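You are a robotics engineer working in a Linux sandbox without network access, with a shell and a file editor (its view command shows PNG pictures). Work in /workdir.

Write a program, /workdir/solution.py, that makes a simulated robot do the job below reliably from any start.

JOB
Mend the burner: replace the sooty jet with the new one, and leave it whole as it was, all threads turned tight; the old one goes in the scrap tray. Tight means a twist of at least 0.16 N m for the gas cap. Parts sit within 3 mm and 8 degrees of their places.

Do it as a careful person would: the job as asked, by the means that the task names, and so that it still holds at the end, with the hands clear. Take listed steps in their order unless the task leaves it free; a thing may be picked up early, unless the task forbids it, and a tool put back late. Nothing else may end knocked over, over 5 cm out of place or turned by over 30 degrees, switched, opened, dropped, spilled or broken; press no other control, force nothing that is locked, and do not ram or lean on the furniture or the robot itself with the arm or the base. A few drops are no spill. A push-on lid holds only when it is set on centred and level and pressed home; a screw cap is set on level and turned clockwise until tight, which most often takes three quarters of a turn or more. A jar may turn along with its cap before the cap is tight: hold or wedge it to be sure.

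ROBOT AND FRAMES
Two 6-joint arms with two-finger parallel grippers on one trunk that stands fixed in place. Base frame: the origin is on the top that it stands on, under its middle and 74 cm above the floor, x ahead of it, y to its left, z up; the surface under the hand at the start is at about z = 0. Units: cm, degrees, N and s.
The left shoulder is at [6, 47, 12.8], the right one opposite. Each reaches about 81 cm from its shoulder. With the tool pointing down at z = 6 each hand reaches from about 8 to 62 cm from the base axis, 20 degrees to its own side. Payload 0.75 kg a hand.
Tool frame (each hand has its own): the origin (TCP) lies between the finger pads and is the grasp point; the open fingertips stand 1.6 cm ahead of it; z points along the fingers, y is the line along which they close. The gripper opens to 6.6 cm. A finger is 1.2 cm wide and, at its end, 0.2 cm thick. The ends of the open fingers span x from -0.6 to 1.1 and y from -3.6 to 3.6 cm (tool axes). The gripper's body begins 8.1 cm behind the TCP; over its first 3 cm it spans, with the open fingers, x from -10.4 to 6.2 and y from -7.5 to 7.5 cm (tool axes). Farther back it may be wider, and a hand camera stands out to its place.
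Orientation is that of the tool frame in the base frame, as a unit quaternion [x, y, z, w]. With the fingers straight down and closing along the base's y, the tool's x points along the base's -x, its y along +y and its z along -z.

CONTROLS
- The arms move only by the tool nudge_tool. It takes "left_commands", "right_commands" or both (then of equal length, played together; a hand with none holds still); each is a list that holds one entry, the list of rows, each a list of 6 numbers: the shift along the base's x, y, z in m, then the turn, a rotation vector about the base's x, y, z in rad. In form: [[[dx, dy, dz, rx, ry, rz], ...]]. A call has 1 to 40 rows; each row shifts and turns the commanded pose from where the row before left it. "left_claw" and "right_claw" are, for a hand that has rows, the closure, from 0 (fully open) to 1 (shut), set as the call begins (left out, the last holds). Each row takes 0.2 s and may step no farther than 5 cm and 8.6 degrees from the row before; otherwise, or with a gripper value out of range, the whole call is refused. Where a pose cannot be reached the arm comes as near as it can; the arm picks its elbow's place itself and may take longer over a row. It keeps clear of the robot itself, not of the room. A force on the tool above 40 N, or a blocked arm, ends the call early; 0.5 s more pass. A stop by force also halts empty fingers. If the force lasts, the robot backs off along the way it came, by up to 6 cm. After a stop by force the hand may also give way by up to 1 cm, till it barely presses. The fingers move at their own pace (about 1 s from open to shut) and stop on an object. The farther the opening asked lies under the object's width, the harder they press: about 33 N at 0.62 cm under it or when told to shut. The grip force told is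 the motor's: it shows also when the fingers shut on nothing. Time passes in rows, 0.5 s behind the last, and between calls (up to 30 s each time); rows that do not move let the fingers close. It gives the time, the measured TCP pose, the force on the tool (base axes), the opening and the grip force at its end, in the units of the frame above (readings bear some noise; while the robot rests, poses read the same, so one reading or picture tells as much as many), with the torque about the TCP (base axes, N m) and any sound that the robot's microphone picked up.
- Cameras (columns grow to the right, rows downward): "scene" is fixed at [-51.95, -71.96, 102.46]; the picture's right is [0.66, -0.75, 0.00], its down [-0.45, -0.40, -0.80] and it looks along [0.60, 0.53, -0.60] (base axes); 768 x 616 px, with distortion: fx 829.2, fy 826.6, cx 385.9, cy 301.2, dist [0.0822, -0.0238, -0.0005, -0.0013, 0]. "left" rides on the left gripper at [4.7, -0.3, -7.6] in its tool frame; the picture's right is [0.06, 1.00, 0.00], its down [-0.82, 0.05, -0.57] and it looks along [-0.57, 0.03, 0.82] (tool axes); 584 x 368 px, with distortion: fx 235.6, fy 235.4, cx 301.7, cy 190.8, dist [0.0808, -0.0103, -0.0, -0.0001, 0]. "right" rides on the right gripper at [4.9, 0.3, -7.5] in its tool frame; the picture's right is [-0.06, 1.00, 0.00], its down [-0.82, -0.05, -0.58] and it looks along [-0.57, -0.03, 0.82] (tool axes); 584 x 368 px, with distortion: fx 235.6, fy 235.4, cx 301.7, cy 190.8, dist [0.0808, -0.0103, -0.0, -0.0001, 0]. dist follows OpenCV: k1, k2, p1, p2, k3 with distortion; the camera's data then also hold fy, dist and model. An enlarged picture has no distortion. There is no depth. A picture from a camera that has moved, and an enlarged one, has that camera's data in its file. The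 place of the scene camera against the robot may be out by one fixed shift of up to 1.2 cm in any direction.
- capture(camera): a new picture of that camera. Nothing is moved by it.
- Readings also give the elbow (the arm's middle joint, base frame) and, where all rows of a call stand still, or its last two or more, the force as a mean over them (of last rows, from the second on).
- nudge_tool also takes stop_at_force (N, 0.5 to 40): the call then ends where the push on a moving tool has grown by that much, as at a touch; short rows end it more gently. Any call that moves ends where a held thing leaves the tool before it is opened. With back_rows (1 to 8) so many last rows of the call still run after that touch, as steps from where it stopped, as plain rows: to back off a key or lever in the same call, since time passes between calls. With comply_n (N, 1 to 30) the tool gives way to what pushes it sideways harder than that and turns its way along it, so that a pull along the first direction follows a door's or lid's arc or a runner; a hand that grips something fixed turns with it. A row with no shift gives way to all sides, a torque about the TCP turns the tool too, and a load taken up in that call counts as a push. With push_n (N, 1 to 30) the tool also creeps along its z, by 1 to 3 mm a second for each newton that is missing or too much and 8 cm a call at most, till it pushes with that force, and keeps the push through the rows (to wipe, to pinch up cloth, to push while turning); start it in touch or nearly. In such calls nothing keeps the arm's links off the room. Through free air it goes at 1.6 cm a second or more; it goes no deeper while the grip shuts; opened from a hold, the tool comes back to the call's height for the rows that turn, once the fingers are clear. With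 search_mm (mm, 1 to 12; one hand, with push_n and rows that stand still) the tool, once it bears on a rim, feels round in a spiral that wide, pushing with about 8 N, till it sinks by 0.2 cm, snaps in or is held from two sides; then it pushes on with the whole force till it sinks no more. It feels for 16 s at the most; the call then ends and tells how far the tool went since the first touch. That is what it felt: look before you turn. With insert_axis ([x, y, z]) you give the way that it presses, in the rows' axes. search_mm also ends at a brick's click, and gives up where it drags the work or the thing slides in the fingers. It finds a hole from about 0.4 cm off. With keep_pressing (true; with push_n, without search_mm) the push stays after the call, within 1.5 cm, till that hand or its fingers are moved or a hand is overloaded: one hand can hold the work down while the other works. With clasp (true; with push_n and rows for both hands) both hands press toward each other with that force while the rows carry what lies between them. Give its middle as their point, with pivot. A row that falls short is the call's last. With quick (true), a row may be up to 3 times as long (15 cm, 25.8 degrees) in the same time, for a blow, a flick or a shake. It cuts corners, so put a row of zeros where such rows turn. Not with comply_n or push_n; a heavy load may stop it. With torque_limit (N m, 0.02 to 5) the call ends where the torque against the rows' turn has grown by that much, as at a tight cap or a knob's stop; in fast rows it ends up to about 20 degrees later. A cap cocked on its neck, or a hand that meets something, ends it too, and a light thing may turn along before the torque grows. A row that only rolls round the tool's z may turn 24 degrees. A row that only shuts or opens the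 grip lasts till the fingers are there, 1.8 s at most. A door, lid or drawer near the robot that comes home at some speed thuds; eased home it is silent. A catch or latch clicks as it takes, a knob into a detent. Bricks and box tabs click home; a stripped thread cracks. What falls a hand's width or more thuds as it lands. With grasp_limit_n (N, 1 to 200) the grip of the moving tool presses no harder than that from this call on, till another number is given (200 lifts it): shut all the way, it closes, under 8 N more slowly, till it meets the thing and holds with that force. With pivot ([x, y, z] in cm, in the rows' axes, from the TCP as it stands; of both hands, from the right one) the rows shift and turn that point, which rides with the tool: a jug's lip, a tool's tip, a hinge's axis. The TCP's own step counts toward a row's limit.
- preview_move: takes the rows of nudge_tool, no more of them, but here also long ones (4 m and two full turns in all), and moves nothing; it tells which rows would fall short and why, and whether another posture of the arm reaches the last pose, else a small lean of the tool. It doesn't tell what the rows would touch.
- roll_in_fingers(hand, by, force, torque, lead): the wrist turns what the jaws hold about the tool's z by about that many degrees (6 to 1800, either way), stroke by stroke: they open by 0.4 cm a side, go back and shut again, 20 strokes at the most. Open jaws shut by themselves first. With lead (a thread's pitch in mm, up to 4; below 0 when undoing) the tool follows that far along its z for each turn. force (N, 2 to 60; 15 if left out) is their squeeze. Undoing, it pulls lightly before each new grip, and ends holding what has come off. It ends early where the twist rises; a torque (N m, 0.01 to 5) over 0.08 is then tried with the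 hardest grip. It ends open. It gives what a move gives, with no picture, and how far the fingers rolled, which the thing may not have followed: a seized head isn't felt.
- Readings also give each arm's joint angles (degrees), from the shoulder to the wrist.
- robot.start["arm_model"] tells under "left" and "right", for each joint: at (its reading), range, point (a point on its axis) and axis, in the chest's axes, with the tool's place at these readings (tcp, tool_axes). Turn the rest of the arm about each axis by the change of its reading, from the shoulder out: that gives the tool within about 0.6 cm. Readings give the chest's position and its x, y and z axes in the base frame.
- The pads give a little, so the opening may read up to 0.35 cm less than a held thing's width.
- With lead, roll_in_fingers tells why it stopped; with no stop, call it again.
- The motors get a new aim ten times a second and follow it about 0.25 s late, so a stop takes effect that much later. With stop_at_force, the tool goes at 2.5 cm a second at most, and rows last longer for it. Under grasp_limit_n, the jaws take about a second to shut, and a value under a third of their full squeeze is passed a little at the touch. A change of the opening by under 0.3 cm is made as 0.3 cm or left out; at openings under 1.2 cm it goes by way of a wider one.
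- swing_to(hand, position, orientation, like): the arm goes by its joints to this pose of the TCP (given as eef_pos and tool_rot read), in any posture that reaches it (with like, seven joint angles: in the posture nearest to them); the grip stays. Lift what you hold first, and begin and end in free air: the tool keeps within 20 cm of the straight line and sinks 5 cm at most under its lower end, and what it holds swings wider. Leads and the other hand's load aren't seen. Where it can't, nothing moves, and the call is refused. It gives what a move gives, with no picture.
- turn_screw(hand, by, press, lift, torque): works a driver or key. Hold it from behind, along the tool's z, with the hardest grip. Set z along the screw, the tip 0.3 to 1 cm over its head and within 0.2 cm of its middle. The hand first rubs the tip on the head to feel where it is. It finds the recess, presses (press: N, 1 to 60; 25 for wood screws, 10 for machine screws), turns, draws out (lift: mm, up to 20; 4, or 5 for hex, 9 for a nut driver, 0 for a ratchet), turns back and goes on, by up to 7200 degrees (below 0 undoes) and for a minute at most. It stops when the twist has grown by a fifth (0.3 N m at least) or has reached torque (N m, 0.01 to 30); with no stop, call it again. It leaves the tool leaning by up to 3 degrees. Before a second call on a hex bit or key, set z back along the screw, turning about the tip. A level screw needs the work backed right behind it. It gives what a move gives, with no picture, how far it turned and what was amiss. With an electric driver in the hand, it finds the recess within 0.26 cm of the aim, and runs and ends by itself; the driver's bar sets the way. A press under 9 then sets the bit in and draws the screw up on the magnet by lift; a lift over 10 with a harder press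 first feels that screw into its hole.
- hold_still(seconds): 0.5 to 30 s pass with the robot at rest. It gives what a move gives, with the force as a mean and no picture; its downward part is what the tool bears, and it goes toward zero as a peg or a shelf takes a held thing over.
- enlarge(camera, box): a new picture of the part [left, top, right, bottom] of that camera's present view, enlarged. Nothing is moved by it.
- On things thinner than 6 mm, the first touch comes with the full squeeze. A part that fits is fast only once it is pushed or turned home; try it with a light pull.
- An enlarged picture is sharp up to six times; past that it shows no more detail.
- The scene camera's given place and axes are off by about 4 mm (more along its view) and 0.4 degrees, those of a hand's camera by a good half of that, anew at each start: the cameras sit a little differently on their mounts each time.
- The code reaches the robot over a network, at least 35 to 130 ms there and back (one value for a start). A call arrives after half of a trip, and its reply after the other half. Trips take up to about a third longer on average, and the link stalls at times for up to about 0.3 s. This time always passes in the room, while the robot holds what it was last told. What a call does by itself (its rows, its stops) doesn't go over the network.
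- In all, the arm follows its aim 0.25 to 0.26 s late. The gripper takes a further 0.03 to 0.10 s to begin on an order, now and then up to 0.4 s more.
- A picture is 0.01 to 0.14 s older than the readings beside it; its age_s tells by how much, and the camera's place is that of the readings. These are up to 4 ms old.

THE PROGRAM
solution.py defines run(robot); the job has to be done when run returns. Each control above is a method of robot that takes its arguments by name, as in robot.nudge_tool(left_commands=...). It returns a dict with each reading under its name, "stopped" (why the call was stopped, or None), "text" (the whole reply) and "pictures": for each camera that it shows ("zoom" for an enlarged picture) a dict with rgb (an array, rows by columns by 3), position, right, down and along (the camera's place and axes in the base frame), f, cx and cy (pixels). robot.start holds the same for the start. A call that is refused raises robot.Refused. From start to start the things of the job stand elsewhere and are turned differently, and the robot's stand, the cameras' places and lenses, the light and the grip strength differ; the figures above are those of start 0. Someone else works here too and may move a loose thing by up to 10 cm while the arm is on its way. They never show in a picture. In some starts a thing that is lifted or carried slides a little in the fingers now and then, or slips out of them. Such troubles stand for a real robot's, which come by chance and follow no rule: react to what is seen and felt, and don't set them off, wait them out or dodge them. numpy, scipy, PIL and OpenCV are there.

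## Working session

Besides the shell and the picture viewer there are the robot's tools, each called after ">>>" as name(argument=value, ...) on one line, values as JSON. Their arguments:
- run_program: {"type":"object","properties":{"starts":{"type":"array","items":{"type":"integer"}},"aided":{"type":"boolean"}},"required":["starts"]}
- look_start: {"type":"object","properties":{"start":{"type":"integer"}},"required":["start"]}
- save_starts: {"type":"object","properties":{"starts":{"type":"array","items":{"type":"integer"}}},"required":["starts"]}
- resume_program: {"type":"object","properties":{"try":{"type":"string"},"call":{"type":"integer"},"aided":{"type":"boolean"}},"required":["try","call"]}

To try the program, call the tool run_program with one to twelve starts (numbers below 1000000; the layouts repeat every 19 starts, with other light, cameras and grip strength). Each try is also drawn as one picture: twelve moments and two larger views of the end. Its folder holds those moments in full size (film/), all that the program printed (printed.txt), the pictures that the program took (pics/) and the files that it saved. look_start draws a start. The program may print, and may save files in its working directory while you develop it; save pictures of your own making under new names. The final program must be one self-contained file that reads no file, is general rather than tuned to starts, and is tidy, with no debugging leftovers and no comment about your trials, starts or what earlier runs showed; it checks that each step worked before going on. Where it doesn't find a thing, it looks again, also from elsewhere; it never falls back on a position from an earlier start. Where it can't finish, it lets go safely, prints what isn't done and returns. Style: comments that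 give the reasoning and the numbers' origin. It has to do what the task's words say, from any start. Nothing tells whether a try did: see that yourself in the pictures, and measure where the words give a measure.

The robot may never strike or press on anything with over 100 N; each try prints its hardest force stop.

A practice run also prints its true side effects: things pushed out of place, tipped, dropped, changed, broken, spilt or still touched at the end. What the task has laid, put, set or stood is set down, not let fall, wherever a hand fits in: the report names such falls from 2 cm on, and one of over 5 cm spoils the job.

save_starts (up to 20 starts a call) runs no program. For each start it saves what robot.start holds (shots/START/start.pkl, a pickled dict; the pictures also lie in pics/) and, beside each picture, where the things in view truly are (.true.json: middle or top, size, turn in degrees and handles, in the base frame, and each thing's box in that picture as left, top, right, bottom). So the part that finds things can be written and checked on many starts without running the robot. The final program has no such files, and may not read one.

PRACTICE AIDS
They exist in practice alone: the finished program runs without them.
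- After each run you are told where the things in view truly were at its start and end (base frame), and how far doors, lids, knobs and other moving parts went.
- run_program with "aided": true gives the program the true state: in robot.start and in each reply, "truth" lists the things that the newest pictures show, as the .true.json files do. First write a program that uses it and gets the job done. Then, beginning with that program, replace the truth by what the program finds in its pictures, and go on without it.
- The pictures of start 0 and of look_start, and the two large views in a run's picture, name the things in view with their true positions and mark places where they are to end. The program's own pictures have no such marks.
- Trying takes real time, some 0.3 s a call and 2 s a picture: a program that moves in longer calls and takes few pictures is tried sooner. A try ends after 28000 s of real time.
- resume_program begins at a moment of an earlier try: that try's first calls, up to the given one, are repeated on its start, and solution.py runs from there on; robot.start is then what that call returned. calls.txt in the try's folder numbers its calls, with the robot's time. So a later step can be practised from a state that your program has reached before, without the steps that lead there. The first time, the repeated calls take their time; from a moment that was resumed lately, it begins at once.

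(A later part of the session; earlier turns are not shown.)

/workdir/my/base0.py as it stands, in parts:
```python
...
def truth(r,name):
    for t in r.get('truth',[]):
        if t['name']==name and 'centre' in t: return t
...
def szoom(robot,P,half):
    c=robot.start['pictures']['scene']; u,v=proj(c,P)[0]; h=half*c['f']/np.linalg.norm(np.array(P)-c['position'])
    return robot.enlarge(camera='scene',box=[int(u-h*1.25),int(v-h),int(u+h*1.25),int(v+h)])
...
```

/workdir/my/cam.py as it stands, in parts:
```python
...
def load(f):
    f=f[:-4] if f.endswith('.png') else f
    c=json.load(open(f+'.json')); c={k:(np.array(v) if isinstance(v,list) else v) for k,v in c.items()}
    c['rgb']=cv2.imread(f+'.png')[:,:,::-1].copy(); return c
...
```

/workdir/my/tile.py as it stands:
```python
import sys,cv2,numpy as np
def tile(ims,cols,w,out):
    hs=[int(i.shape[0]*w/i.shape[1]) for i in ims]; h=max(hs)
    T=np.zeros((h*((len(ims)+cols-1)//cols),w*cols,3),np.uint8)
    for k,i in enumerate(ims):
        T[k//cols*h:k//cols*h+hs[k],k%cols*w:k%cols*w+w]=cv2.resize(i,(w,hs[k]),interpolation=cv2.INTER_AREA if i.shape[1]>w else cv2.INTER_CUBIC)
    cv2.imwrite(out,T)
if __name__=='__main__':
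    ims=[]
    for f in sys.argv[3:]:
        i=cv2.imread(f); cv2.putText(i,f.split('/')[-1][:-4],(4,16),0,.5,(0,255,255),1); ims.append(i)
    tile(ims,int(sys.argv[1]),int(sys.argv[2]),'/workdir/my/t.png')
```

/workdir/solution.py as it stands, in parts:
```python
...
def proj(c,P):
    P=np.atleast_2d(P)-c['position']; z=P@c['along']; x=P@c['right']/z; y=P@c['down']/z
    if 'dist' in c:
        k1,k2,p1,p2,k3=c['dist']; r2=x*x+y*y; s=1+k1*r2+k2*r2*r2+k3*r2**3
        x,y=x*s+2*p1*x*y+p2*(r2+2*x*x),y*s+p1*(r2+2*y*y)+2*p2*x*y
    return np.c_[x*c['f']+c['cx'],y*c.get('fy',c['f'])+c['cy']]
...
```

View /workdir/my/t.png

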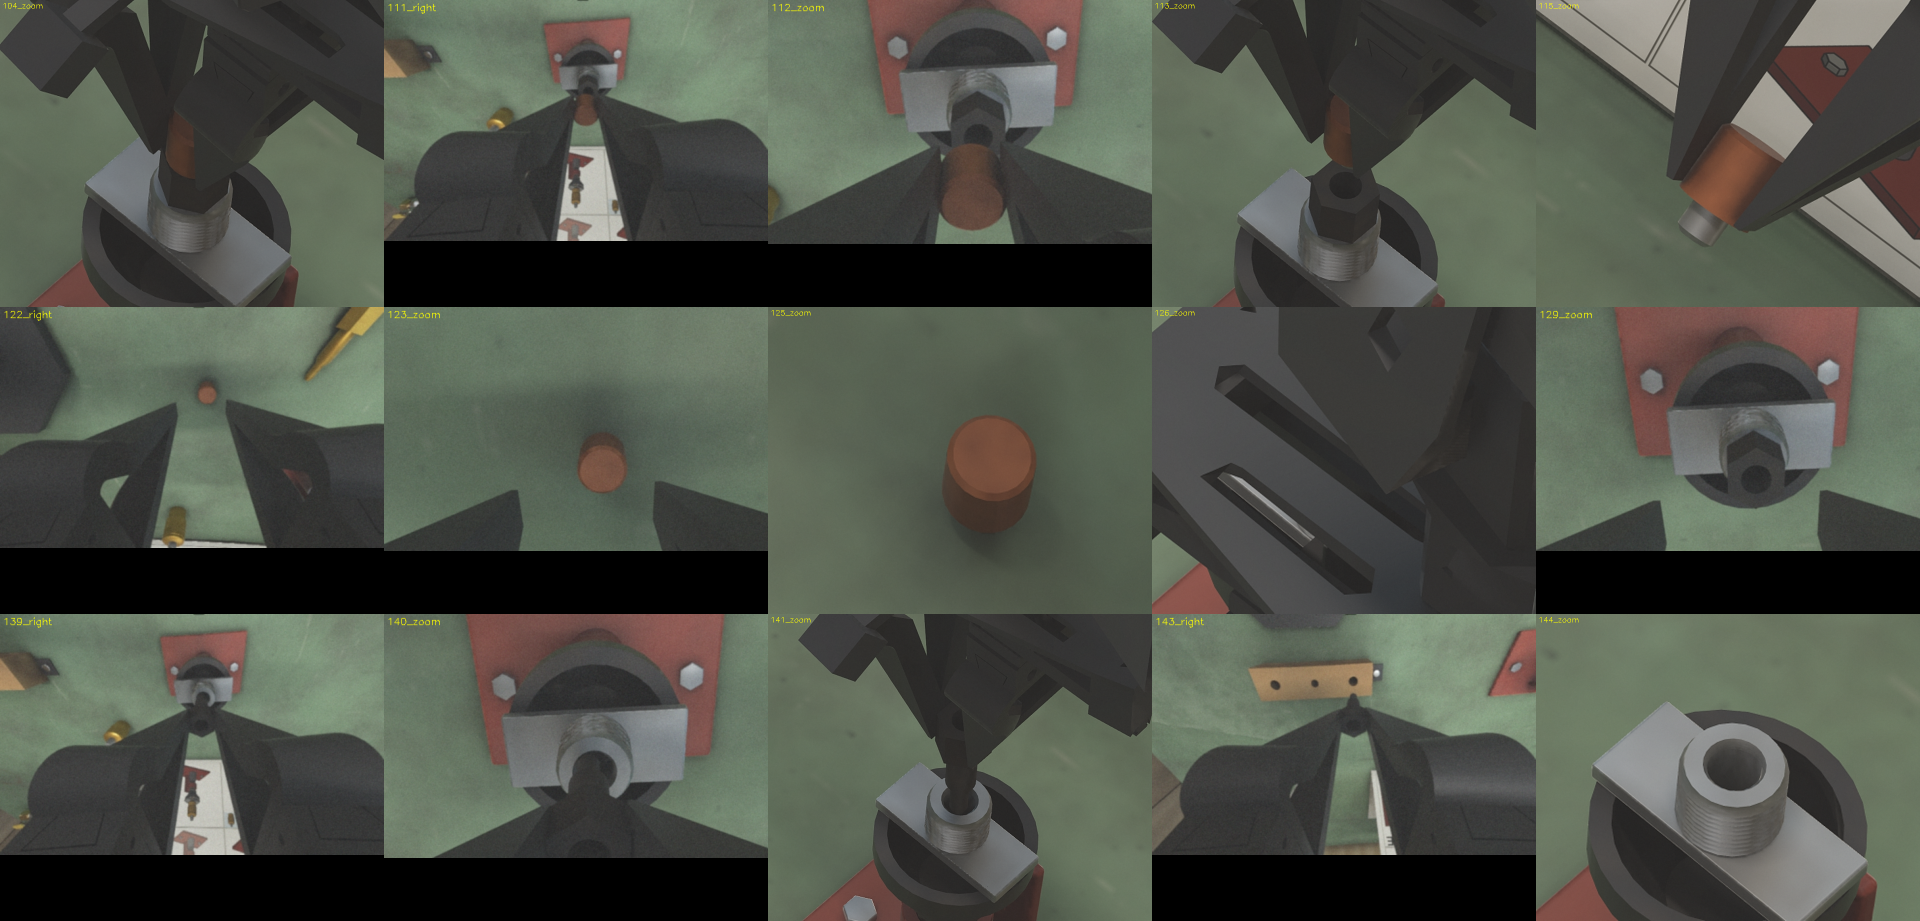

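```bash
cd /workdir
mkdir -p src; cat > src/10_geom.py <<'E'
import cv2
import numpy as np
from scipy.spatial import ConvexHull
from scipy.spatial.transform import Rotation

# ------------------------------------------------------------------------------------------------
# Poses are 4 x 4 matrices, lengths are in cm and angles in degrees unless said otherwise.
# ------------------------------------------------------------------------------------------------
X, Y, Z = np.eye(3)


def unit(v):
    v = np.asarray(v, float)
    return v / np.maximum(np.linalg.norm(v, axis=-1, keepdims=True), 1e-12)


def turn(axis, degrees):
    return Rotation.from_rotvec(unit(axis) * np.radians(degrees)).as_matrix()


def pose(position=(0, 0, 0), axes=np.eye(3)):
    T = np.eye(4)
    T[:3, :3], T[:3, 3] = axes, position
    return T


def inv(T):
    return pose(-T[:3, :3].T @ T[:3, 3], T[:3, :3].T)


def apply(T, points):
    return np.asarray(points, float) @ T[:3, :3].T + T[:3, 3]


def shifted(T, by):
    return pose(T[:3, 3] + by, T[:3, :3])


def rotvec(R):
    """The turn of a rotation matrix (or of a pose), in radians."""
    return Rotation.from_matrix(R[:3, :3]).as_rotvec()


def turned(T, by, about):
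    """T turned by a rotation vector (radians) about a point."""
    R = Rotation.from_rotvec(by).as_matrix()
    return pose(about - R @ about, R) @ T


def angle(a, b):
    return float(np.degrees(np.arccos(np.clip(unit(a) @ unit(b), -1, 1))))


def swing(a, b):
    """The smallest rotation that takes direction a to direction b."""
    axis = np.cross(a, b)
    if np.linalg.norm(axis) < 1e-9:
        axis = np.cross(a, X if abs(unit(a)[0]) < 0.9 else Y)
    return turn(axis, angle(a, b))


def heading(v):
    return float(np.degrees(np.arctan2(v[1], v[0])))


def wrap(degrees):
    return (degrees + 180) % 360 - 180


E
cat > src/20_fit.py <<'E'
# ------------------------------------------------------------------------------------------------
# Seeing. A thing is a list of convex pieces. Its pose in a camera's frame is found by laying the
# outlines of these pieces on the colour edges of one or more pictures.
# ------------------------------------------------------------------------------------------------

# Typical colours (RGB). Only the direction of the step from one to another is used, which
# holds under any colour cast and brightness.
COLOURS = {
    "table": (105, 135, 108), "red": (135, 68, 62), "steel": (135, 136, 143), "iron": (62, 62, 62),
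    "hole": (28, 28, 28), "brass": (145, 110, 42), "copper": (150, 92, 64), "soot": (50, 48, 46),
    "finger": (45, 45, 47), "wood": (175, 132, 85),
}
MATERIALS = list(COLOURS)
# Brightness, red against green, yellow against blue. Brightness counts less: it varies with shading.
OPPONENT = np.array([[0.13, 0.13, 0.13], [1.0, -1.0, 0.0], [0.4, 0.4, -0.8]], np.float32)
TINTS = np.array(list(COLOURS.values()), float) @ OPPONENT.T


class Cone:
    """A cut cone or cylinder along z. With outline=False it only hides what lies behind it."""

    def __init__(self, material, z0, z1, r0, r1=None, at=(0.0, 0.0), outline=True):
        self.material, self.outline = MATERIALS.index(material), outline
        self.z0, self.z1, self.r0, self.r1 = z0, z1, r0, r0 if r1 is None else r1
        self.at = np.array([*at, 0.0])
        self.slope = (self.r1 - self.r0) / (z1 - z0)

    def hit(self, eye, rays):
        """How far along each ray it is met; inf for a miss."""
        o = eye - self.at
        dz = np.where(np.abs(rays[:, 2]) < 1e-9, 1e-9, rays[:, 2])
        ends = np.array([(self.z0 - o[2]) / dz, (self.z1 - o[2]) / dz])
        near, far = np.maximum(ends.min(0), 0), ends.max(0)
        r, dr = self.r0 + self.slope * (o[2] - self.z0), self.slope * dz
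        a = rays[:, 0] ** 2 + rays[:, 1] ** 2 - dr ** 2 + 1e-12
        b = rays[:, :2] @ o[:2] - r * dr
        c = o[:2] @ o[:2] - r * r
        real = b * b - a * c > 0
        root = np.sqrt(np.where(real, b * b - a * c, 0))
        t = np.where((near <= far) & ((a * near + 2 * b) * near + c <= 0), near, np.inf)
        for side in ((-b - root) / a, (-b + root) / a):
            t = np.where(real & (side >= near) & (side <= far), np.minimum(t, side), t)
        return t

    def edges(self, eye, step):
        """Points on its two rims and on its two side outlines, with the directions of these lines."""
        points, along = [], []
        for z, r in [(self.z0, self.r0), (self.z1, self.r1)][self.z1 - self.z0 < 0.02:]:
            w = np.linspace(0, 2 * np.pi, max(12, int(2 * np.pi * r / step)), endpoint=False)
            points.append(np.c_[r * np.cos(w), r * np.sin(w), np.full(len(w), z)])
            along.append(np.c_[-np.sin(w), np.cos(w), 0 * w])
        o = eye - self.at
        cosine = (self.r0 + self.slope * (o[2] - self.z0)) / max(np.hypot(o[0], o[1]), 1e-9)
        n = int((self.z1 - self.z0) / step + 0.5)
        if abs(cosine) < 1 and n:
            z = self.z0 + (np.arange(n) + 0.5) / n * (self.z1 - self.z0)
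            r = self.r0 + self.slope * (z - self.z0)
            for w in np.arctan2(o[1], o[0]) + np.array([1, -1]) * np.arccos(cosine):
                points.append(np.c_[r * np.cos(w), r * np.sin(w), z])
                along.append(np.tile([self.slope * np.cos(w), self.slope * np.sin(w), 1], (n, 1)))
        return np.vstack(points) + self.at, unit(np.vstack(along))


class Hull:
    """The convex hull of some corners; lines are the pairs of corners whose edges are looked for."""

    def __init__(self, material, corners, lines=()):
        self.material, self.outline = MATERIALS.index(material), len(lines) > 0
        self.corners, self.lines = np.array(corners, float), lines
        self.planes = np.unique(ConvexHull(self.corners).equations.round(9), axis=0)

    def hit(self, eye, rays):
        rate = rays @ self.planes[:, :3].T
        rate = np.where(np.abs(rate) < 1e-9, 1e-9, rate)
        t = -(self.planes[:, :3] @ eye + self.planes[:, 3]) / rate
        near = np.maximum(np.where(rate < 0, t, -np.inf).max(1), 0)
        return np.where(near <= np.where(rate > 0, t, np.inf).min(1), near, np.inf)

    def edges(self, eye, step):
        points, along = [], []
        for i, j in self.lines:
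            d = self.corners[j] - self.corners[i]
            n = max(1, int(np.linalg.norm(d) / step + 0.5))
            points.append(self.corners[i] + ((np.arange(n) + 0.5) / n)[:, None] * d)
            along.append(np.tile(unit(d), (n, 1)))
        return np.vstack(points), np.vstack(along)


def prism(material, polygon, z0, z1, outline=True):
    n = len(polygon)
    lines = [pair for i in range(n) for pair in ((i, (i + 1) % n), (n + i, n + (i + 1) % n), (i, n + i))]
    return Hull(material, [(x, y, z) for z in (z0, z1) for x, y in polygon], lines if outline else ())


def box(material, x0, x1, y0, y1, z0, z1, outline=True):
    return prism(material, [(x0, y0), (x1, y0), (x1, y1), (x0, y1)], z0, z1, outline)


def hexagon(material, flats, z0, z1, at=(0.0, 0.0)):
    """A hexagonal prism, so wide across its flats, with corners along x."""
    w = np.radians(np.arange(0, 360, 60))
    return prism(material, np.c_[np.cos(w), np.sin(w)] * flats / 3 ** 0.5 + at, z0, z1)


def hole(z, r, at=(0.0, 0.0), material="hole"):
    return Cone(material, z - 0.01, z + 0.005, r, at=at)


class Picture:
    """A picture with its lens. Points are in the camera's frame: x right, y down, z along."""

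    def __init__(self, data):
        self.rgb = np.asarray(data["rgb"])
        self.height, self.width = self.rgb.shape[:2]
        self.f = np.array([data["f"], data.get("fy", data["f"])], float)
        self.centre = np.array([data["cx"], data["cy"]], float)
        self.k1, self.k2 = np.asarray(data.get("dist", (0, 0)), float)[:2]
        axes = Rotation.from_matrix(np.array([data["right"], data["down"], data["along"]], float).T)
        self.camera = pose(data["position"], axes.as_matrix())
        self.smooth = cv2.GaussianBlur(self.rgb.astype(np.float32), (0, 0), 0.8)
        self.tint = self.smooth @ OPPONENT.T

    def bulge(self, flat):
        r2 = np.minimum((flat ** 2).sum(-1, keepdims=True), 4)
        return 1 + self.k1 * r2 + self.k2 * r2 ** 2

    def project(self, points):
        flat = points[..., :2] / np.maximum(points[..., 2:], 1e-3)
        return flat * self.bulge(flat) * self.f + self.centre

    def rays(self, pixels):
        flat = seen = (np.asarray(pixels, float) - self.centre) / self.f
        for _ in range(6):
            flat = seen / self.bulge(flat)
        return np.concatenate([flat, np.ones_like(flat[..., :1])], -1)

    def inside(self, pixels, margin=0):
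        return ((pixels >= margin) & (pixels <= np.array([self.width, self.height]) - 1 - margin)).all(-1)

    def tint_at(self, pixels):
        return cv2.remap(self.tint, pixels.astype(np.float32), None, cv2.INTER_LINEAR,
                         borderMode=cv2.BORDER_REPLICATE)


def cast(scene, rays):
    """Depth and material of what each ray from the camera meets first among (pieces, pose) pairs."""
    depth, material = np.full(len(rays), np.inf), np.zeros(len(rays), int)
    for pieces, T in scene:
        eye, local = inv(T)[:3, 3], rays @ T[:3, :3]
        for piece in pieces:
            t = piece.hit(eye, local)
            material[t < depth] = piece.material
            depth = np.minimum(depth, t)
    return depth, material


class Outline:
    """The points of a thing's edges that should show in a picture, each with its step in colour."""

    def __init__(self, picture, pieces, T, others=(), spacing=5.0):
        self.picture = picture
        eye, found = inv(T)[:3, 3], []
        for piece in pieces:
            if piece.outline:
                middle = piece.corners.mean(0) if isinstance(piece, Hull) else piece.at + Z * piece.z1
                found.append(piece.edges(eye, spacing * np.linalg.norm(middle - eye) / picture.f[0]))
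        points, along = (np.vstack(part) for part in zip(*found))
        seen = apply(T, points)
        keep = (seen[:, 2] > 1) & picture.inside(picture.project(seen), 4)
        self.points, self.along, seen = points[keep], along[keep], seen[keep]
        pixels, normals = self.place(T)
        rays = picture.rays(np.vstack([pixels - 1.5 * normals, pixels + 1.5 * normals]))
        depth, material = (a.reshape(2, -1) for a in cast([(pieces, T), *others], rays))
        # An edge shows if neither side is covered by something nearer and one side is its own surface.
        gap = depth.min(0) - seen[:, 2]
        slack = 0.25 + 12 * seen[:, 2] / picture.f[0]
        step = TINTS[material[1]] - TINTS[material[0]]
        keep = (np.abs(gap) < slack) & (np.linalg.norm(step, axis=1) > 11)
        self.points, self.along, self.step = self.points[keep], self.along[keep], unit(step[keep])

    def place(self, T):
        seen = apply(T, self.points)
        pixels = self.picture.project(seen)
        d = unit(self.picture.project(seen + 0.01 * self.along @ T[:3, :3].T) - pixels)
        return pixels, np.c_[-d[:, 1], d[:, 0]]

    def strength(self, pixels, normals, offsets):
        """For each point and offset along its normal: the expected colour step, as a share of the
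        brightness there."""
        sideways = np.c_[normals[:, 1], -normals[:, 0]][:, None]
        line = pixels[:, None] + normals[:, None] * np.r_[offsets[0] - 1, offsets, offsets[-1] + 1][:, None]
        tint = sum(self.picture.tint_at(line + k * sideways) for k in (-1.5, 0, 1.5)) / 3
        rise = ((tint[:, 2:] - tint[:, :-2]) * self.step[:, None]).sum(-1)
        return rise / (tint[..., 0].mean(1, keepdims=True) + 8)

    def match(self, T, reach):
        """The nearest good edge within reach (pixels) of each point: its pixel, normal and worth."""
        pixels, normals = self.place(T)
        offsets = np.arange(-reach - 1, reach + 2.0)
        s = self.strength(pixels, normals, offsets)
        peaks = np.where((s[:, 1:-1] >= s[:, :-2]) & (s[:, 1:-1] > s[:, 2:]), s[:, 1:-1], 0)
        best = 1 + np.argmax(peaks * np.exp(-0.5 * (offsets[1:-1] / reach) ** 2), 1)
        before, top, after = (s[np.arange(len(s)), best + k] for k in (-1, 0, 1))
        fine = np.clip(0.5 * (before - after) / np.minimum(before - 2 * top + after, -1e-6), -0.5, 0.5)
        worth = np.clip((peaks[np.arange(len(s)), best - 1] - 0.04) / 0.14, 0, 1)
        return pixels + (offsets[best] + fine)[:, None] * normals, normals, worth


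class Fit:
    """A fitted pose, and the share of the expected outline that was found where that pose puts it."""

    def __init__(self, T, support=0.0, count=0):
        self.pose, self.support, self.count = T, support, count


def fit(pictures, pieces, T, pivot, prior, others=(), reaches=(8, 6, 4, 3, 3)):
    """Refines the pose T of a thing in pictures taken from one place. prior(T) gives what else is
    known of the pose, as misfits in standard deviations; pivot is the thing's point to turn about."""
    support = count = 0
    for reach in reaches:
        outlines = [o for o in (Outline(p, pieces, T, others) for p in pictures) if len(o.points)]
        if not outlines:
            return Fit(T)
        matches = [o.match(T, reach) for o in outlines]
        worth = np.concatenate([m[2] for m in matches])

        def misfit(T):
            return np.concatenate([((o.picture.project(apply(T, o.points)) - pixels) * normals).sum(1)
                                   for o, (pixels, normals, _) in zip(outlines, matches)])

        def moved(x):
            return shifted(turned(T, x[3:], apply(T, pivot)), x[:3])

        for scale in np.array([1.0, 0.7, 0.5, 0.35]) * max(reach, 3):
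            r, p = misfit(T), prior(T)
            probes = [moved(1e-4 * e) for e in np.eye(6)]
            J = np.array([misfit(q) - r for q in probes]).T / 1e-4
            Jp = np.array([prior(q) - p for q in probes]).T / 1e-4
            # Neighbouring points err together, so each counts as if it were good to 2 pixels.
            w = worth / (1 + (r / scale) ** 2) ** 2 / 4
            T = moved(-np.linalg.solve(J.T * w @ J + Jp.T @ Jp + 1e-6 * np.eye(6), J.T @ (w * r) + Jp.T @ p))
        support, count = float(np.mean(np.minimum(2 * worth, 1) * (np.abs(misfit(T)) < 1.5))), len(worth)
    return Fit(T, support, count)


def near(T0, pivot, cm, degrees):
    """A prior that keeps a thing's pivot and axes near those of T0."""
    def prior(T):
        return np.r_[(apply(T, pivot) - apply(T0, pivot)) / cm,
                     np.degrees(rotvec(T0[:3, :3].T @ T[:3, :3])) / degrees]
    return prior


def slide(picture, pieces, T, pivot, reach, others=(), keep=1):
    """Slides a thing's whole outline over the picture, up to reach pixels, and gives the poses at
    which it lies best on the picture's edges."""
    outline = Outline(picture, pieces, T, others)
    if not len(outline.points):
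        return [T]
    pixels, normals = outline.place(T)
    stride = max(1, round(reach / 14))
    steps = np.arange(-reach, reach + 1, stride)
    at = pixels[:, None] + np.stack(np.meshgrid(steps, steps), -1).reshape(1, -1, 2)
    ahead, behind = (picture.tint_at(at + k * (1 + stride) * normals[:, None]) for k in (1, -1))
    rise = ((ahead - behind) * outline.step[:, None]).sum(-1) / ((ahead + behind)[..., 0] / 2 + 8)
    score = np.clip(rise, -0.2, 0.6).mean(0).reshape(len(steps), -1).astype(np.float32)
    rows, columns = np.nonzero(score >= cv2.dilate(score, np.ones((5, 5))))
    middle = apply(T, pivot)
    return [shifted(T, picture.rays(picture.project(middle) + steps[[columns[k], rows[k]]]) * middle[2] - middle)
            for k in np.argsort(-score[rows, columns])[:keep]]


E
cat > my/dev.py <<'E'
import json,glob,sys,os,pickle
sys.path.insert(0,'/workdir/my')
from tile import tile
for _f in sorted(glob.glob('/workdir/src/[0-8]*.py')): exec(compile(open(_f).read(),_f,'exec'))
np.set_printoptions(precision=3,suppress=True,linewidth=200)
def loadpic(f):
    f=f[:-4] if f.endswith('.png') else f
    if not os.path.exists(f+'.json'):
        a,b=f.split('/'); f=glob.glob(f'/workdir/runs/{a}*/pics/{b}*.json')[0][:-5]
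    c=json.load(open(f+'.json')); c['rgb']=cv2.imread(f+'.png')[:,:,::-1].copy(); return Picture(c)
def overlay(p,scene,k=2,text=''):
    im=cv2.resize(p.rgb[:,:,::-1],None,fx=k,fy=k,interpolation=cv2.INTER_CUBIC)
    im=(255*(im/255.)**.75).astype(np.uint8)
    for i,(pieces,T) in enumerate(scene):
        if not any(q.outline for q in pieces): continue
        o=Outline(p,pieces,T,scene[:i]+scene[i+1:])
        if not len(o.points): continue
        px,n=o.place(T); m,_,w=o.match(T,3)
        for a,b,c in zip(px,m,w):
            ok=c>.3 and np.linalg.norm(a-b)<1.5
            cv2.circle(im,tuple(((a+.5)*k*16-8).astype(int)),int(16*max(1,k*.7)),(0,255,255) if ok else (255,0,255),-1,cv2.LINE_AA,4)
    cv2.putText(im,text,(5,14*k),0,.45*k,(255,255,255),k)
    return im
E
cat > my/model0.py <<'E'
D=dict(px=4.2,py=6.0,pz=.5,by=4.65,bf=1.3,bz=.9,fz0=1.0,fz1=4.0,fr0=1.55,fr1=1.35,tr=1.05,rz0=5.3,rz1=7.0,rr=1.65,ux0=2.9,ux1=3.5,uy=1.4,uz=7.3,
 cz0=8.3,cz1=11.0,cr0=1.3,R=2.75,bz1=12.0,Ri=2.3,gx=1.1,gy=2.75,gz=12.4,nr=1.05,nz=13.7,nz1=13.9,nr1=.92,nb=.58,
 k0=12.72,k1=14.2,kr0=1.45,kr=1.58,k2=16.8,k3=17.1,kr3=1.5,k4=17.4,kr4=1.2,br=.55,k5=18.1,br5=.58,k6=18.8,br6=.42,
 jz0=13.9,jf=1.6,jb=.4,f0=15.3,fr=.8,f1=16.68,f2=16.8,fr2=.68)
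def burner(d):
    return [box('red',-d['px'],d['px'],-d['py'],d['py'],0,d['pz']),
      hexagon('steel',d['bf'],d['pz'],d['bz'],(0,d['by'])),hexagon('steel',d['bf'],d['pz'],d['bz'],(0,-d['by'])),
      Cone('iron',d['fz0'],d['fz1'],d['fr0'],d['fr1']),Cone('iron',d['fz1'],d['cz0'],d['tr']),Cone('red',d['rz0'],d['rz1'],d['rr']),
      box('red',d['ux0'],d['ux1'],-d['uy'],d['uy'],d['pz'],d['uz']),box('red',1,d['ux0'],-.6,.6,d['rz0'],d['rz1'],False),
      Cone('iron',d['cz0'],d['cz1'],d['cr0'],d['R']),Cone('iron',d['cz1'],d['bz1'],d['R']),hole(d['bz1'],d['Ri']),
      box('steel',-d['gx'],d['gx'],-d['gy'],d['gy'],d['bz1'],d['gz']),
      Cone('steel',d['gz'],d['nz'],d['nr']),Cone('steel',d['nz'],d['nz1'],d['nr'],d['nr1']),hole(d['nz1'],d['nb'])]
def cap(d):
    return [Cone('brass',d['k0'],d['k1'],d['kr0']),Cone('brass',d['k1'],d['k2'],d['kr']),Cone('brass',d['k2'],d['k3'],d['kr3']),Cone('brass',d['k3'],d['k4'],d['kr3'],d['kr4']),
      Cone('steel',d['k4'],d['k5'],d['br']),Cone('steel',d['k5'],d['k6'],d['br5'],d['br6'])]
def oldjet(d): return [hexagon('soot',d['jf'],d['jz0'],d['f0'])]
def filt(d): return [Cone('copper',d['f0'],d['f1'],d['fr']),Cone('copper',d['f1'],d['f2'],d['fr'],d['fr2'])]
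E
cat > my/t1.py <<'E'
exec(open('my/dev.py').read()); exec(open('my/model0.py').read())
import time
ims=[]
for f,B,extra in [('003/008',(27,2),cap),('003/009',(27,2),cap),('005/001',(22,-13),cap),('008/077',(22,-13),lambda d:oldjet(d)+filt(d))]:
    p=loadpic(f); m=burner(D)+extra(D); T=inv(p.camera)@pose([*B,0]); pv=np.array([0,0,12.])
    t=time.time(); T=slide(p,m,T,pv,70)[0]
    r=fit([p],m,T,pv,near(T,pv,1,.5),reaches=(12,8,6,4,3,3)); print(r.support,r.count,time.time()-t)
    ims.append(overlay(p,[(m,r.pose)]))
tile(ims,2,900,'my/t.png')
E
python3 my/t1.py
```

```text
0.3922974617116103 809 0.2638988494873047
0.40751392642338813 826 0.23398232460021973
0.5018775345558198 691 0.1752772331237793
0.5859305713496838 972 0.22776556015014648
```

View /workdir/my/t.png

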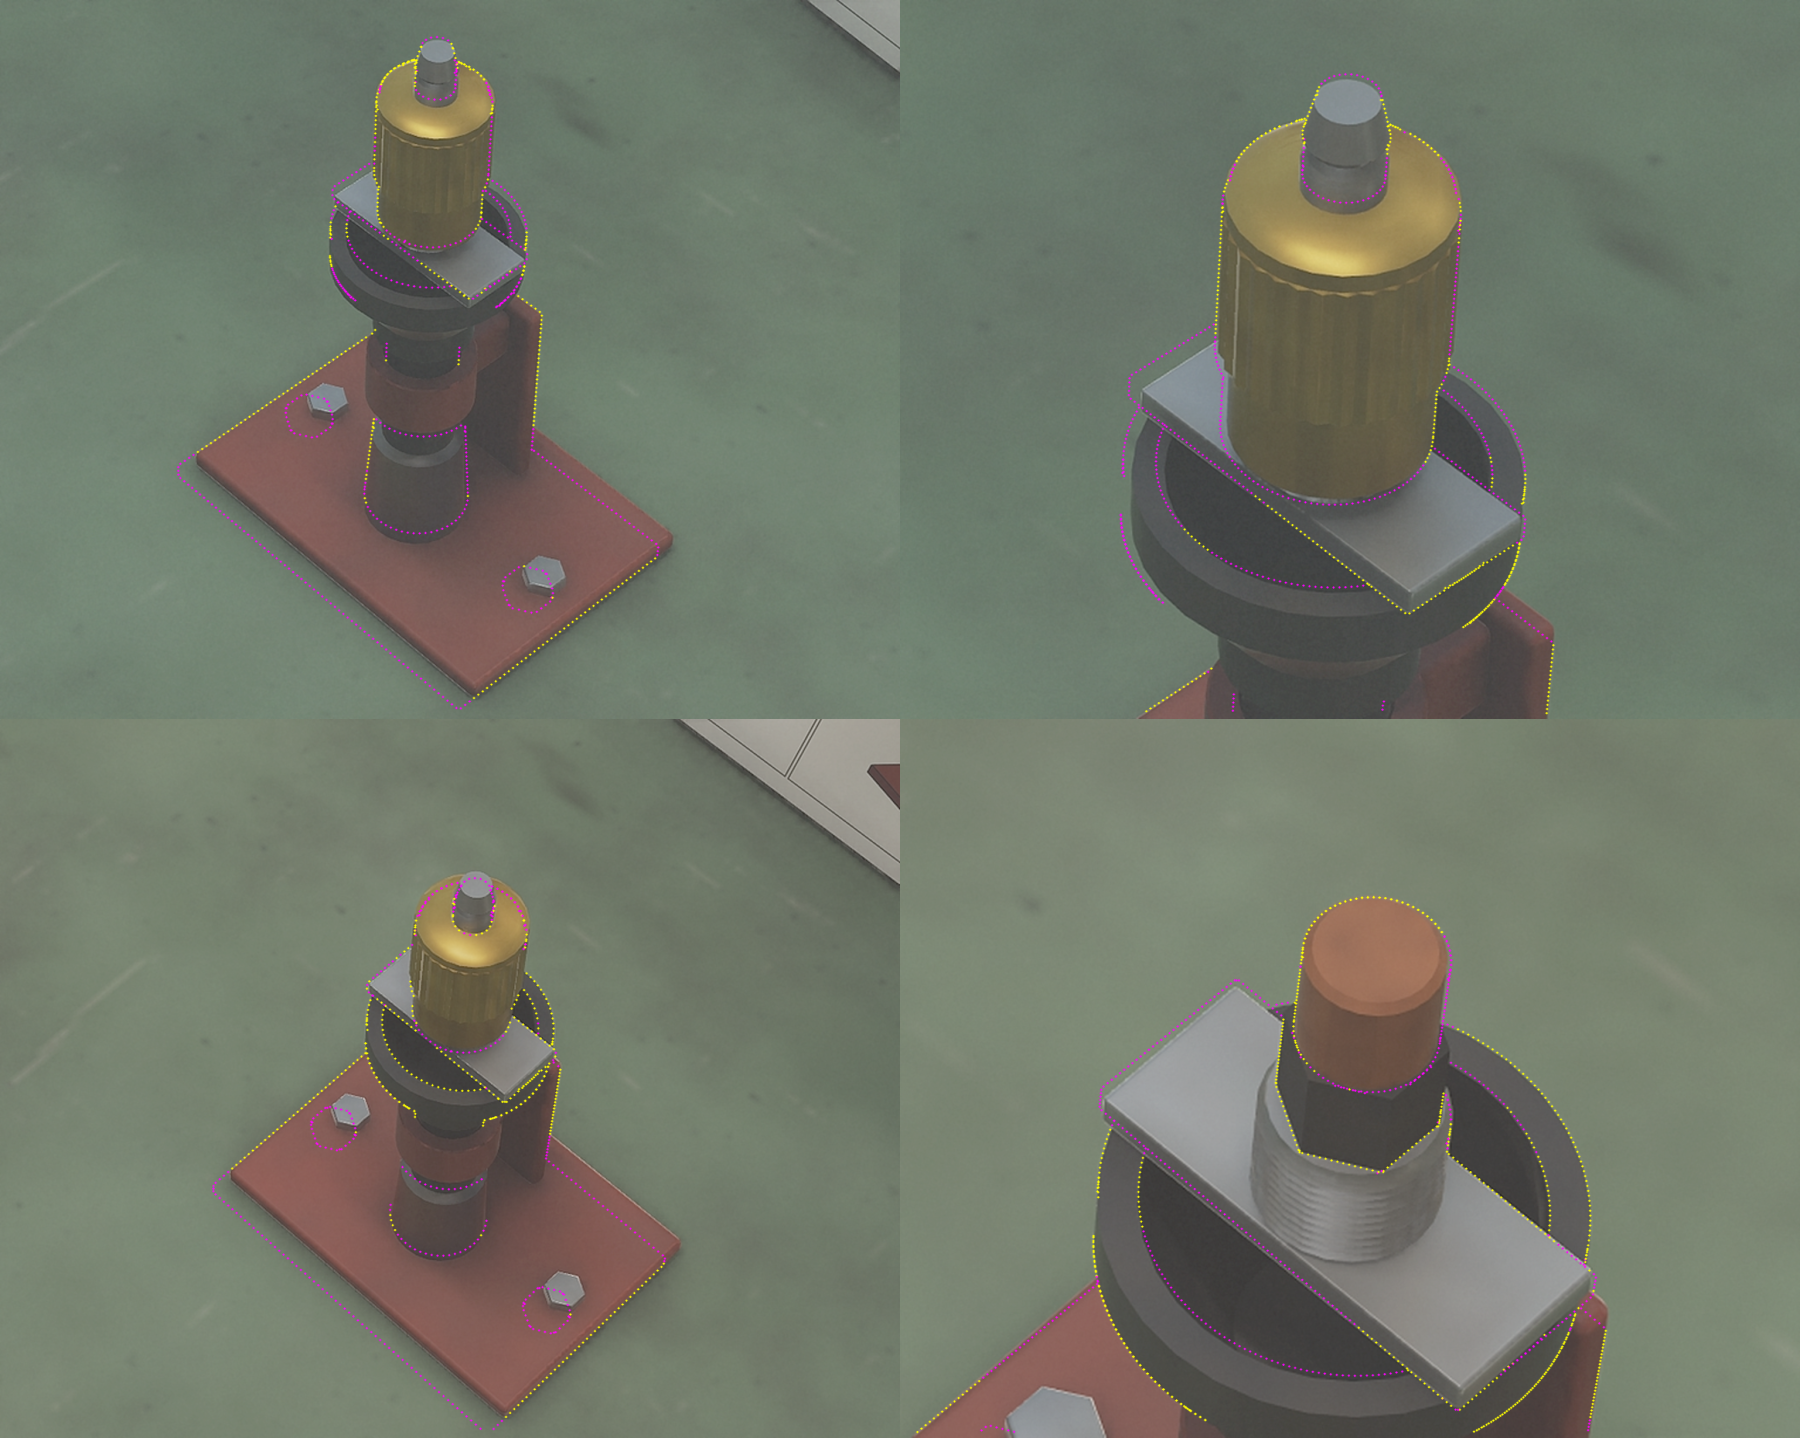

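```bash
cd /workdir; cat my/base0.py > solution.py; cat >> solution.py <<'E'
def run(robot):
    c=np.array(truth(robot.start,'gas cap')['centre']); j=truth(robot.start,'new jet')
    szoom(robot,[c[0],c[1],8.5],10.5); szoom(robot,[c[0],c[1],15],5)
    for P,h in (([c[0],c[1]-33.3,2],8),([c[0],c[1]+36,1],7),(j['centre'],3.2)):
        try: szoom(robot,P,h)
        except robot.Refused as e: robot.capture(camera='scene')
E
```

```text
(no output)
```

>>> run_program(starts=[3,4,6,10], aided=true)

```text
start 3: the program ran to its end; ended at 1 s after 5 calls; force stops 0; side effects: none; picture: runs/010_start3/film.png
truly, at the start (base frame, cm): new jet middle [16.7, -12.5, 0.6], turned 83.0 degrees; gas cap middle [22.0, 2.0, 15.8], turned -90.0 degrees; scrap tray top [22.0, 38.0, 0.4], turned -90.0 degrees; scrap tray middle [22.0, 38.0, 1.4], turned -90.0 degrees; ball valve lever middle [63.2, -52.0, 4.8], turned to 0.0 degrees (shut 90.0, open 0.0)
truly, at the end (base frame, cm): new jet middle [16.7, -12.5, 0.6], turned 83.0 degrees; gas cap middle [22.0, 2.0, 15.8], turned -90.0 degrees; scrap tray top [22.0, 38.0, 0.4], turned -90.0 degrees; scrap tray middle [22.0, 38.0, 1.4], turned -90.0 degrees; ball valve lever middle [63.2, -52.0, 4.8], turned to 0.0 degrees (shut 90.0, open 0.0)
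truly, parts that move: ball valve lever turns from 90 (shut) to 0 (open) degrees: 0 at the start, 0 to 0 on the way, 0 at the end

start 4: the program ran to its end; ended at 1 s after 5 calls; force stops 0; side effects: none; picture: runs/010_start4/film.png
truly, at the start (base frame, cm): new jet middle [27.9, -34.2, 0.6], turned 101.0 degrees; gas cap middle [22.0, -13.0, 15.8], turned -90.0 degrees; scrap tray top [22.0, 23.0, 0.4], turned -90.0 degrees; leaflet middle [57.2, -23.5, 13.3], turned -81.0 degrees; scrap tray middle [22.0, 23.0, 1.4], turned -90.0 degrees
truly, at the end (base frame, cm): new jet middle [27.9, -34.2, 0.6], turned 101.0 degrees; gas cap middle [22.0, -13.0, 15.8], turned -90.0 degrees; scrap tray top [22.0, 23.0, 0.4], turned -90.0 degrees; leaflet middle [57.2, -23.5, 13.3], turned -81.0 degrees; scrap tray middle [22.0, 23.0, 1.4], turned -90.0 degrees

start 6: the program ran to its end; ended at 1 s after 5 calls; force stops 0; side effects: none; picture: runs/010_start6/film.png
truly, at the start (base frame, cm): new jet middle [10.7, -13.2, 0.6], turned -139.0 degrees; gas cap middle [27.0, 2.0, 15.8], turned -90.0 degrees; scrap tray top [27.0, 38.0, 0.4], turned -90.0 degrees; scrap tray middle [27.0, 38.0, 1.4], turned -90.0 degrees; leaflet middle [58.7, -0.1, 13.3], turned -70.0 degrees
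truly, at the end (base frame, cm): new jet middle [10.7, -13.2, 0.6], turned -139.0 degrees; gas cap middle [27.0, 2.0, 15.8], turned -90.0 degrees; scrap tray top [27.0, 38.0, 0.4], turned -90.0 degrees; scrap tray middle [27.0, 38.0, 1.4], turned -90.0 degrees; leaflet middle [58.7, -0.1, 13.3], turned -70.0 degrees

start 10: the program ran to its end; ended at 1 s after 6 calls; force stops 0; side effects: none; picture: runs/010_start10/film.png
truly, at the start (base frame, cm): new jet middle [38.5, 4.4, 0.6], turned -57.0 degrees; gas cap middle [27.0, 2.0, 15.8], turned -90.0 degrees; scrap tray top [27.0, 38.0, 0.4], turned -90.0 degrees; scrap tray middle [27.0, 38.0, 1.4], turned -90.0 degrees
truly, at the end (base frame, cm): new jet middle [38.5, 4.4, 0.6], turned -57.0 degrees; gas cap middle [27.0, 2.0, 15.8], turned -90.0 degrees; scrap tray top [27.0, 38.0, 0.4], turned -90.0 degrees; scrap tray middle [27.0, 38.0, 1.4], turned -90.0 degrees
```

```bash
cd /workdir; python3 my/tile.py 5 320 $(ls runs/01[0-3]*/pics/*.png | grep -v 000_)
```

```text
(no output)
```

View /workdir/my/t.png

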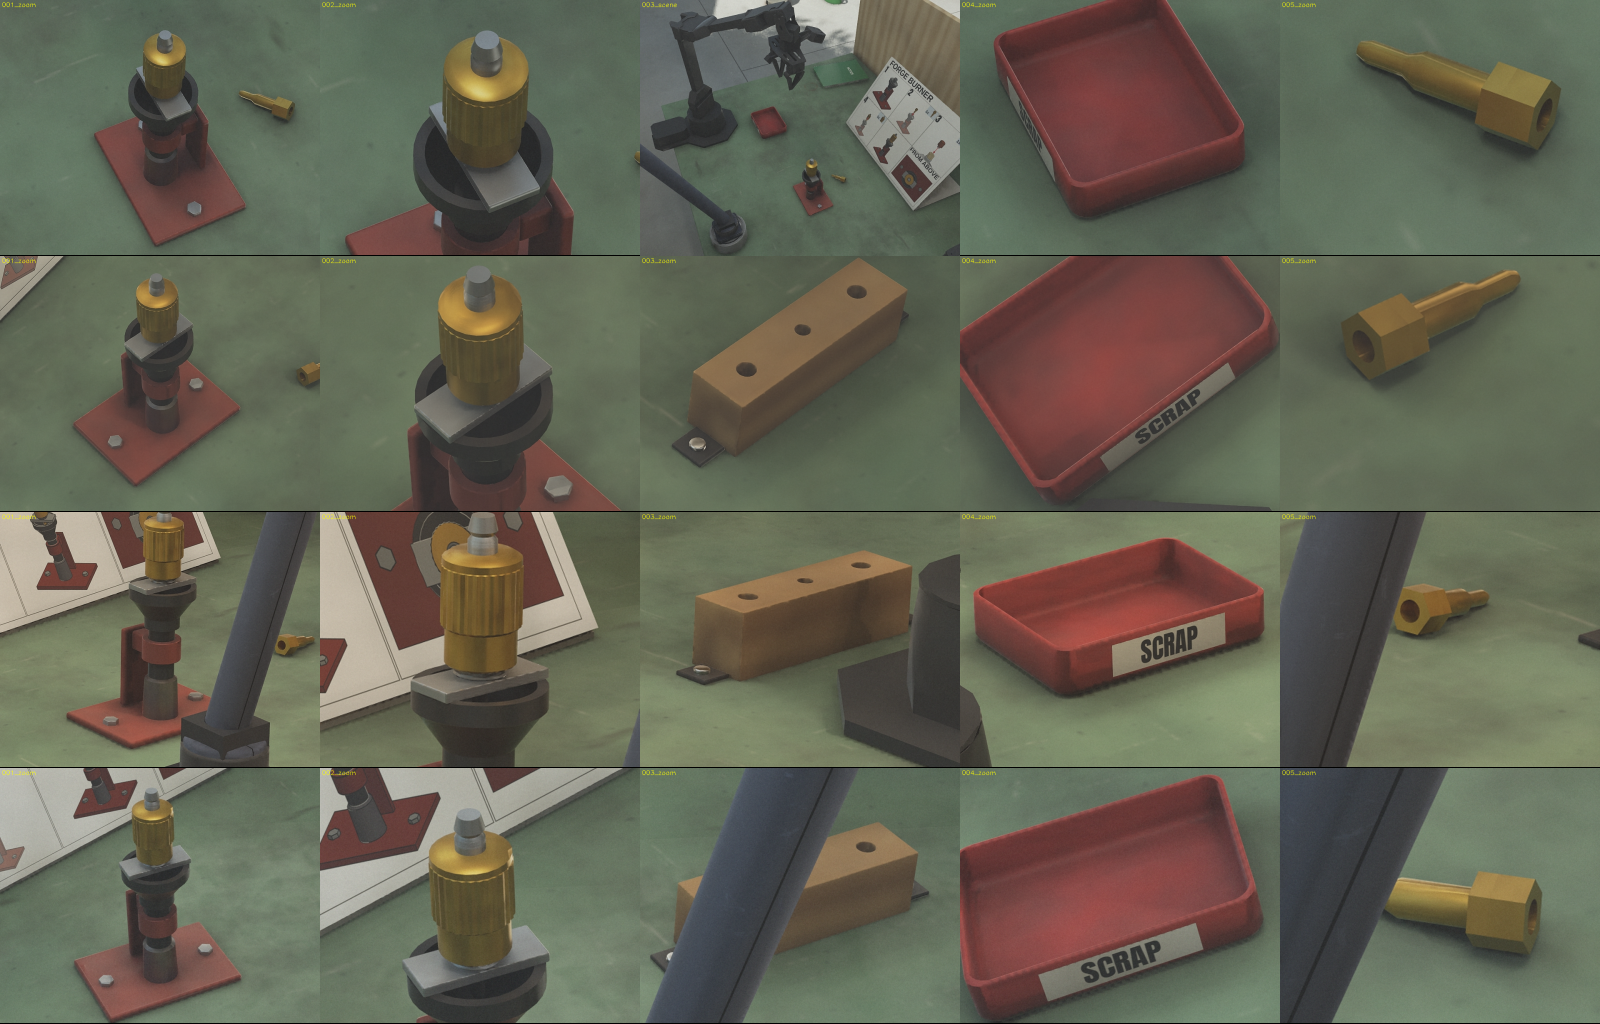

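```bash
cd /workdir; sed -i 's|a,b=f.split(./.); f=glob.glob(f./workdir/runs/{a}\*/pics/{b}\*.json.)\[0\]\[:-5\]|a,b=f.split("/"); f=(glob.glob(f"/workdir/runs/{a}/pics/{b}*.json") or glob.glob(f"/workdir/runs/{a}*/pics/{b}*.json"))[0][:-5]|' my/dev.py; cat > my/ba.py <<'E'
from scipy.spatial import cKDTree
def allpts(p,pieces,T,ref=None):
    eye=inv(T)[:3,3]; out=[]
    for k,piece in enumerate(pieces):
        if piece.outline:
            q=(ref or pieces)[k]
            middle = q.corners.mean(0) if isinstance(q, Hull) else q.at + Z * q.z1
            out.append(piece.edges(eye, 5.0*np.linalg.norm(middle-eye)/p.f[0])[0])
    return out
def bundle(groups,D,free,reaches,sig=.3):
    # group: dict(views=[(pic,modelfn)],T,prior,pivot)
    D0=dict(D); n=len(free)
    for reach in reaches:
        N=n+6*len(groups); H=np.zeros((N,N)); g=np.zeros(N); sup=[]
        for gi,G in enumerate(groups):
            T=G['T']; pv=G['pivot']; mv=lambda x:shifted(turned(T,x[3:],apply(T,pv)),x[:3]); sl=np.r_[np.arange(n),n+6*gi+np.arange(6)]
            for p,fn in G['views']:
                m=fn(D); o=Outline(p,m,T,G.get('others',())); px,nr,w=o.match(T,reach)
                base=allpts(p,m,T); A=np.vstack(base); idx=cKDTree(A).query(o.points)[1]
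                res=lambda P,T:((p.project(apply(T,P))-px)*nr).sum(1)
                r=res(o.points,T); J=[]
                for k in free:
                    d=dict(D); d[k]+=1e-6; B=allpts(p,fn(d),T,m); B=np.vstack([b if b.shape==a.shape else a for a,b in zip(base,B)])
                    J.append((res(B[idx],T)-r)/1e-6)
                for e in np.eye(6): J.append((res(o.points,mv(1e-5*e))-r)/1e-5)
                J=np.array(J).T; W=w/(1+(r/(.6*reach))**2)**2/4
                H[np.ix_(sl,sl)]+=J.T*W@J; g[sl]+=J.T@(W*r); sup.append(np.mean((w>.3)*(abs(r)<1.5)))
            pr=G['prior'](T); Jp=np.array([(G['prior'](mv(1e-5*e))-pr)/1e-5 for e in np.eye(6)]).T; s=sl[n:]
            H[np.ix_(s,s)]+=Jp.T@Jp; g[s]+=Jp.T@pr
        H[:n,:n]+=np.eye(n)/sig**2; g[:n]+=np.array([D[k]-D0[k] for k in free])/sig**2
        x=-np.linalg.solve(H,g)
        for i,k in enumerate(free): D[k]+=x[i]
        for gi,G in enumerate(groups):
            y=x[n+6*gi:n+6*gi+6]; G['T']=shifted(turned(G['T'],y[3:],apply(G['T'],G['pivot'])),y[:3])
    sd=np.sqrt(np.diag(np.linalg.inv(H)))
    print('support',np.round(sup,2))
    print(' '.join(f'{k}={D[k]:.3f}({sd[i]*1000:.0f})' for i,k in enumerate(free)))
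    return D
E
python3 - <<'E'
s=open('my/model0.py').read()
s=s.replace("px=4.2,","px0=-3.5,px=4.5,bx=.5,").replace("box('red',-d['px']","box('red',d['px0']").replace("(0,d['by'])","(d['bx'],d['by'])").replace("(0,-d['by'])","(d['bx'],-d['by'])").replace("bf=1.3","bf=1.15").replace("fz0=1.0","fz0=.55")
open('my/model0.py','w').write(s)
E
cat > my/t2.py <<'E'
exec(open('my/dev.py').read()); exec(open('my/model0.py').read()); exec(open('my/ba.py').read())
C=lambda d:burner(d)+cap(d); F=lambda d:burner(d)+oldjet(d)+filt(d); E_=burner
pv=np.array([0,0,12.]); groups=[]
for B,views in [((27,2),[('003/008',C),('003/009',C)]),((22,-13),[('005/001',C),('005/002',C),('008/077',F),('009/144',E_)]),((22,2),[('010_start3/001',C),('010_start3/002',C)]),((22,-13),[('010_start4/001',C),('010_start4/002',C)]),((27,2),[('010_start6/001',C),('010_start6/002',C)]),((27,2),[('010_start10/001',C),('010_start10/002',C)]),
   ((22,-13),[('008/092',F),('008/093',F)]),((22,-13),[('008/096',F),('008/097',F)]),((22,-13),[('004/051',C)]),((22,-13),[('006/004',C)]),((22,-13),[('006/009',C)]),((22,-13),[('006/011',C)])]:
    views=[(loadpic(f),m) for f,m in views]; p,m=views[0]; T0=inv(p.camera)@pose([*B,0]); scene=p.width>700
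    T=slide(p,m(D),T0,pv,70 if scene else 25)[0]
    prior=near(T0,pv,1,.4) if scene else near(T0,pv,1,5)
    T=fit([p],m(D),T,pv,prior,reaches=(12,8,6,4)).pose
    groups.append(dict(views=views,T=T,prior=prior,pivot=pv,T0=T0))
free=[k for k in D if k not in('k6','jf','jb','f2','tr','f1','fr2','k3','kr3')]
bundle(groups,D,free,[10,8,8,6,6,5,4,4,3,3,3,3])
pickle.dump(D,open('my/D.pkl','wb'))
for G in groups: print(apply(G['T'],pv)-apply(G['T0'],pv),np.degrees(rotvec(inv(G['T0'])@G['T'])))
tile([overlay(p,[(m(D),G['T'])]) for G,k in ((groups[1],2),(groups[3],0),(groups[4],1),(groups[7],1)) for p,m in [G['views'][k]]],2,800,'my/t.png')
E
time python3 my/t2.py
```

```text
Traceback (most recent call last):
  File "/workdir/my/t2.py", line 12, in <module>
    bundle(groups,D,free,[10,8,8,6,6,5,4,4,3,3,3,3])
    ~~~~~~^^^^^^^^^^^^^^^^^^^^^^^^^^^^^^^^^^^^^^^^^^
  File "<string>", line 18, in bundle
  File "/workdir/src/20_fit.py", line 166, in __init__
    found.append(piece.edges(eye, spacing * np.linalg.norm(middle - eye) / picture.f[0]))
                 ~~~~~~~~~~~^^^^^^^^^^^^^^^^^^^^^^^^^^^^^^^^^^^^^^^^^^^^^^^^^^^^^^^^^^^^
  File "/workdir/src/20_fit.py", line 48, in edges
    for z, r in [(self.z0, self.r0), (self.z1, self.r1)][self.z1 - self.z0 < 0.02:]:
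                ~~~~~~~~~~~~~~~~~~~~~~~~~~~~~~~~~~~~~~~~^^^^^^^^^^^^^^^^^^^^^^^^^^^
TypeError: slice indices must be integers or None or have an __index__ method

real	0m8.650s
user	0m10.111s
sys	0m0.481s
```

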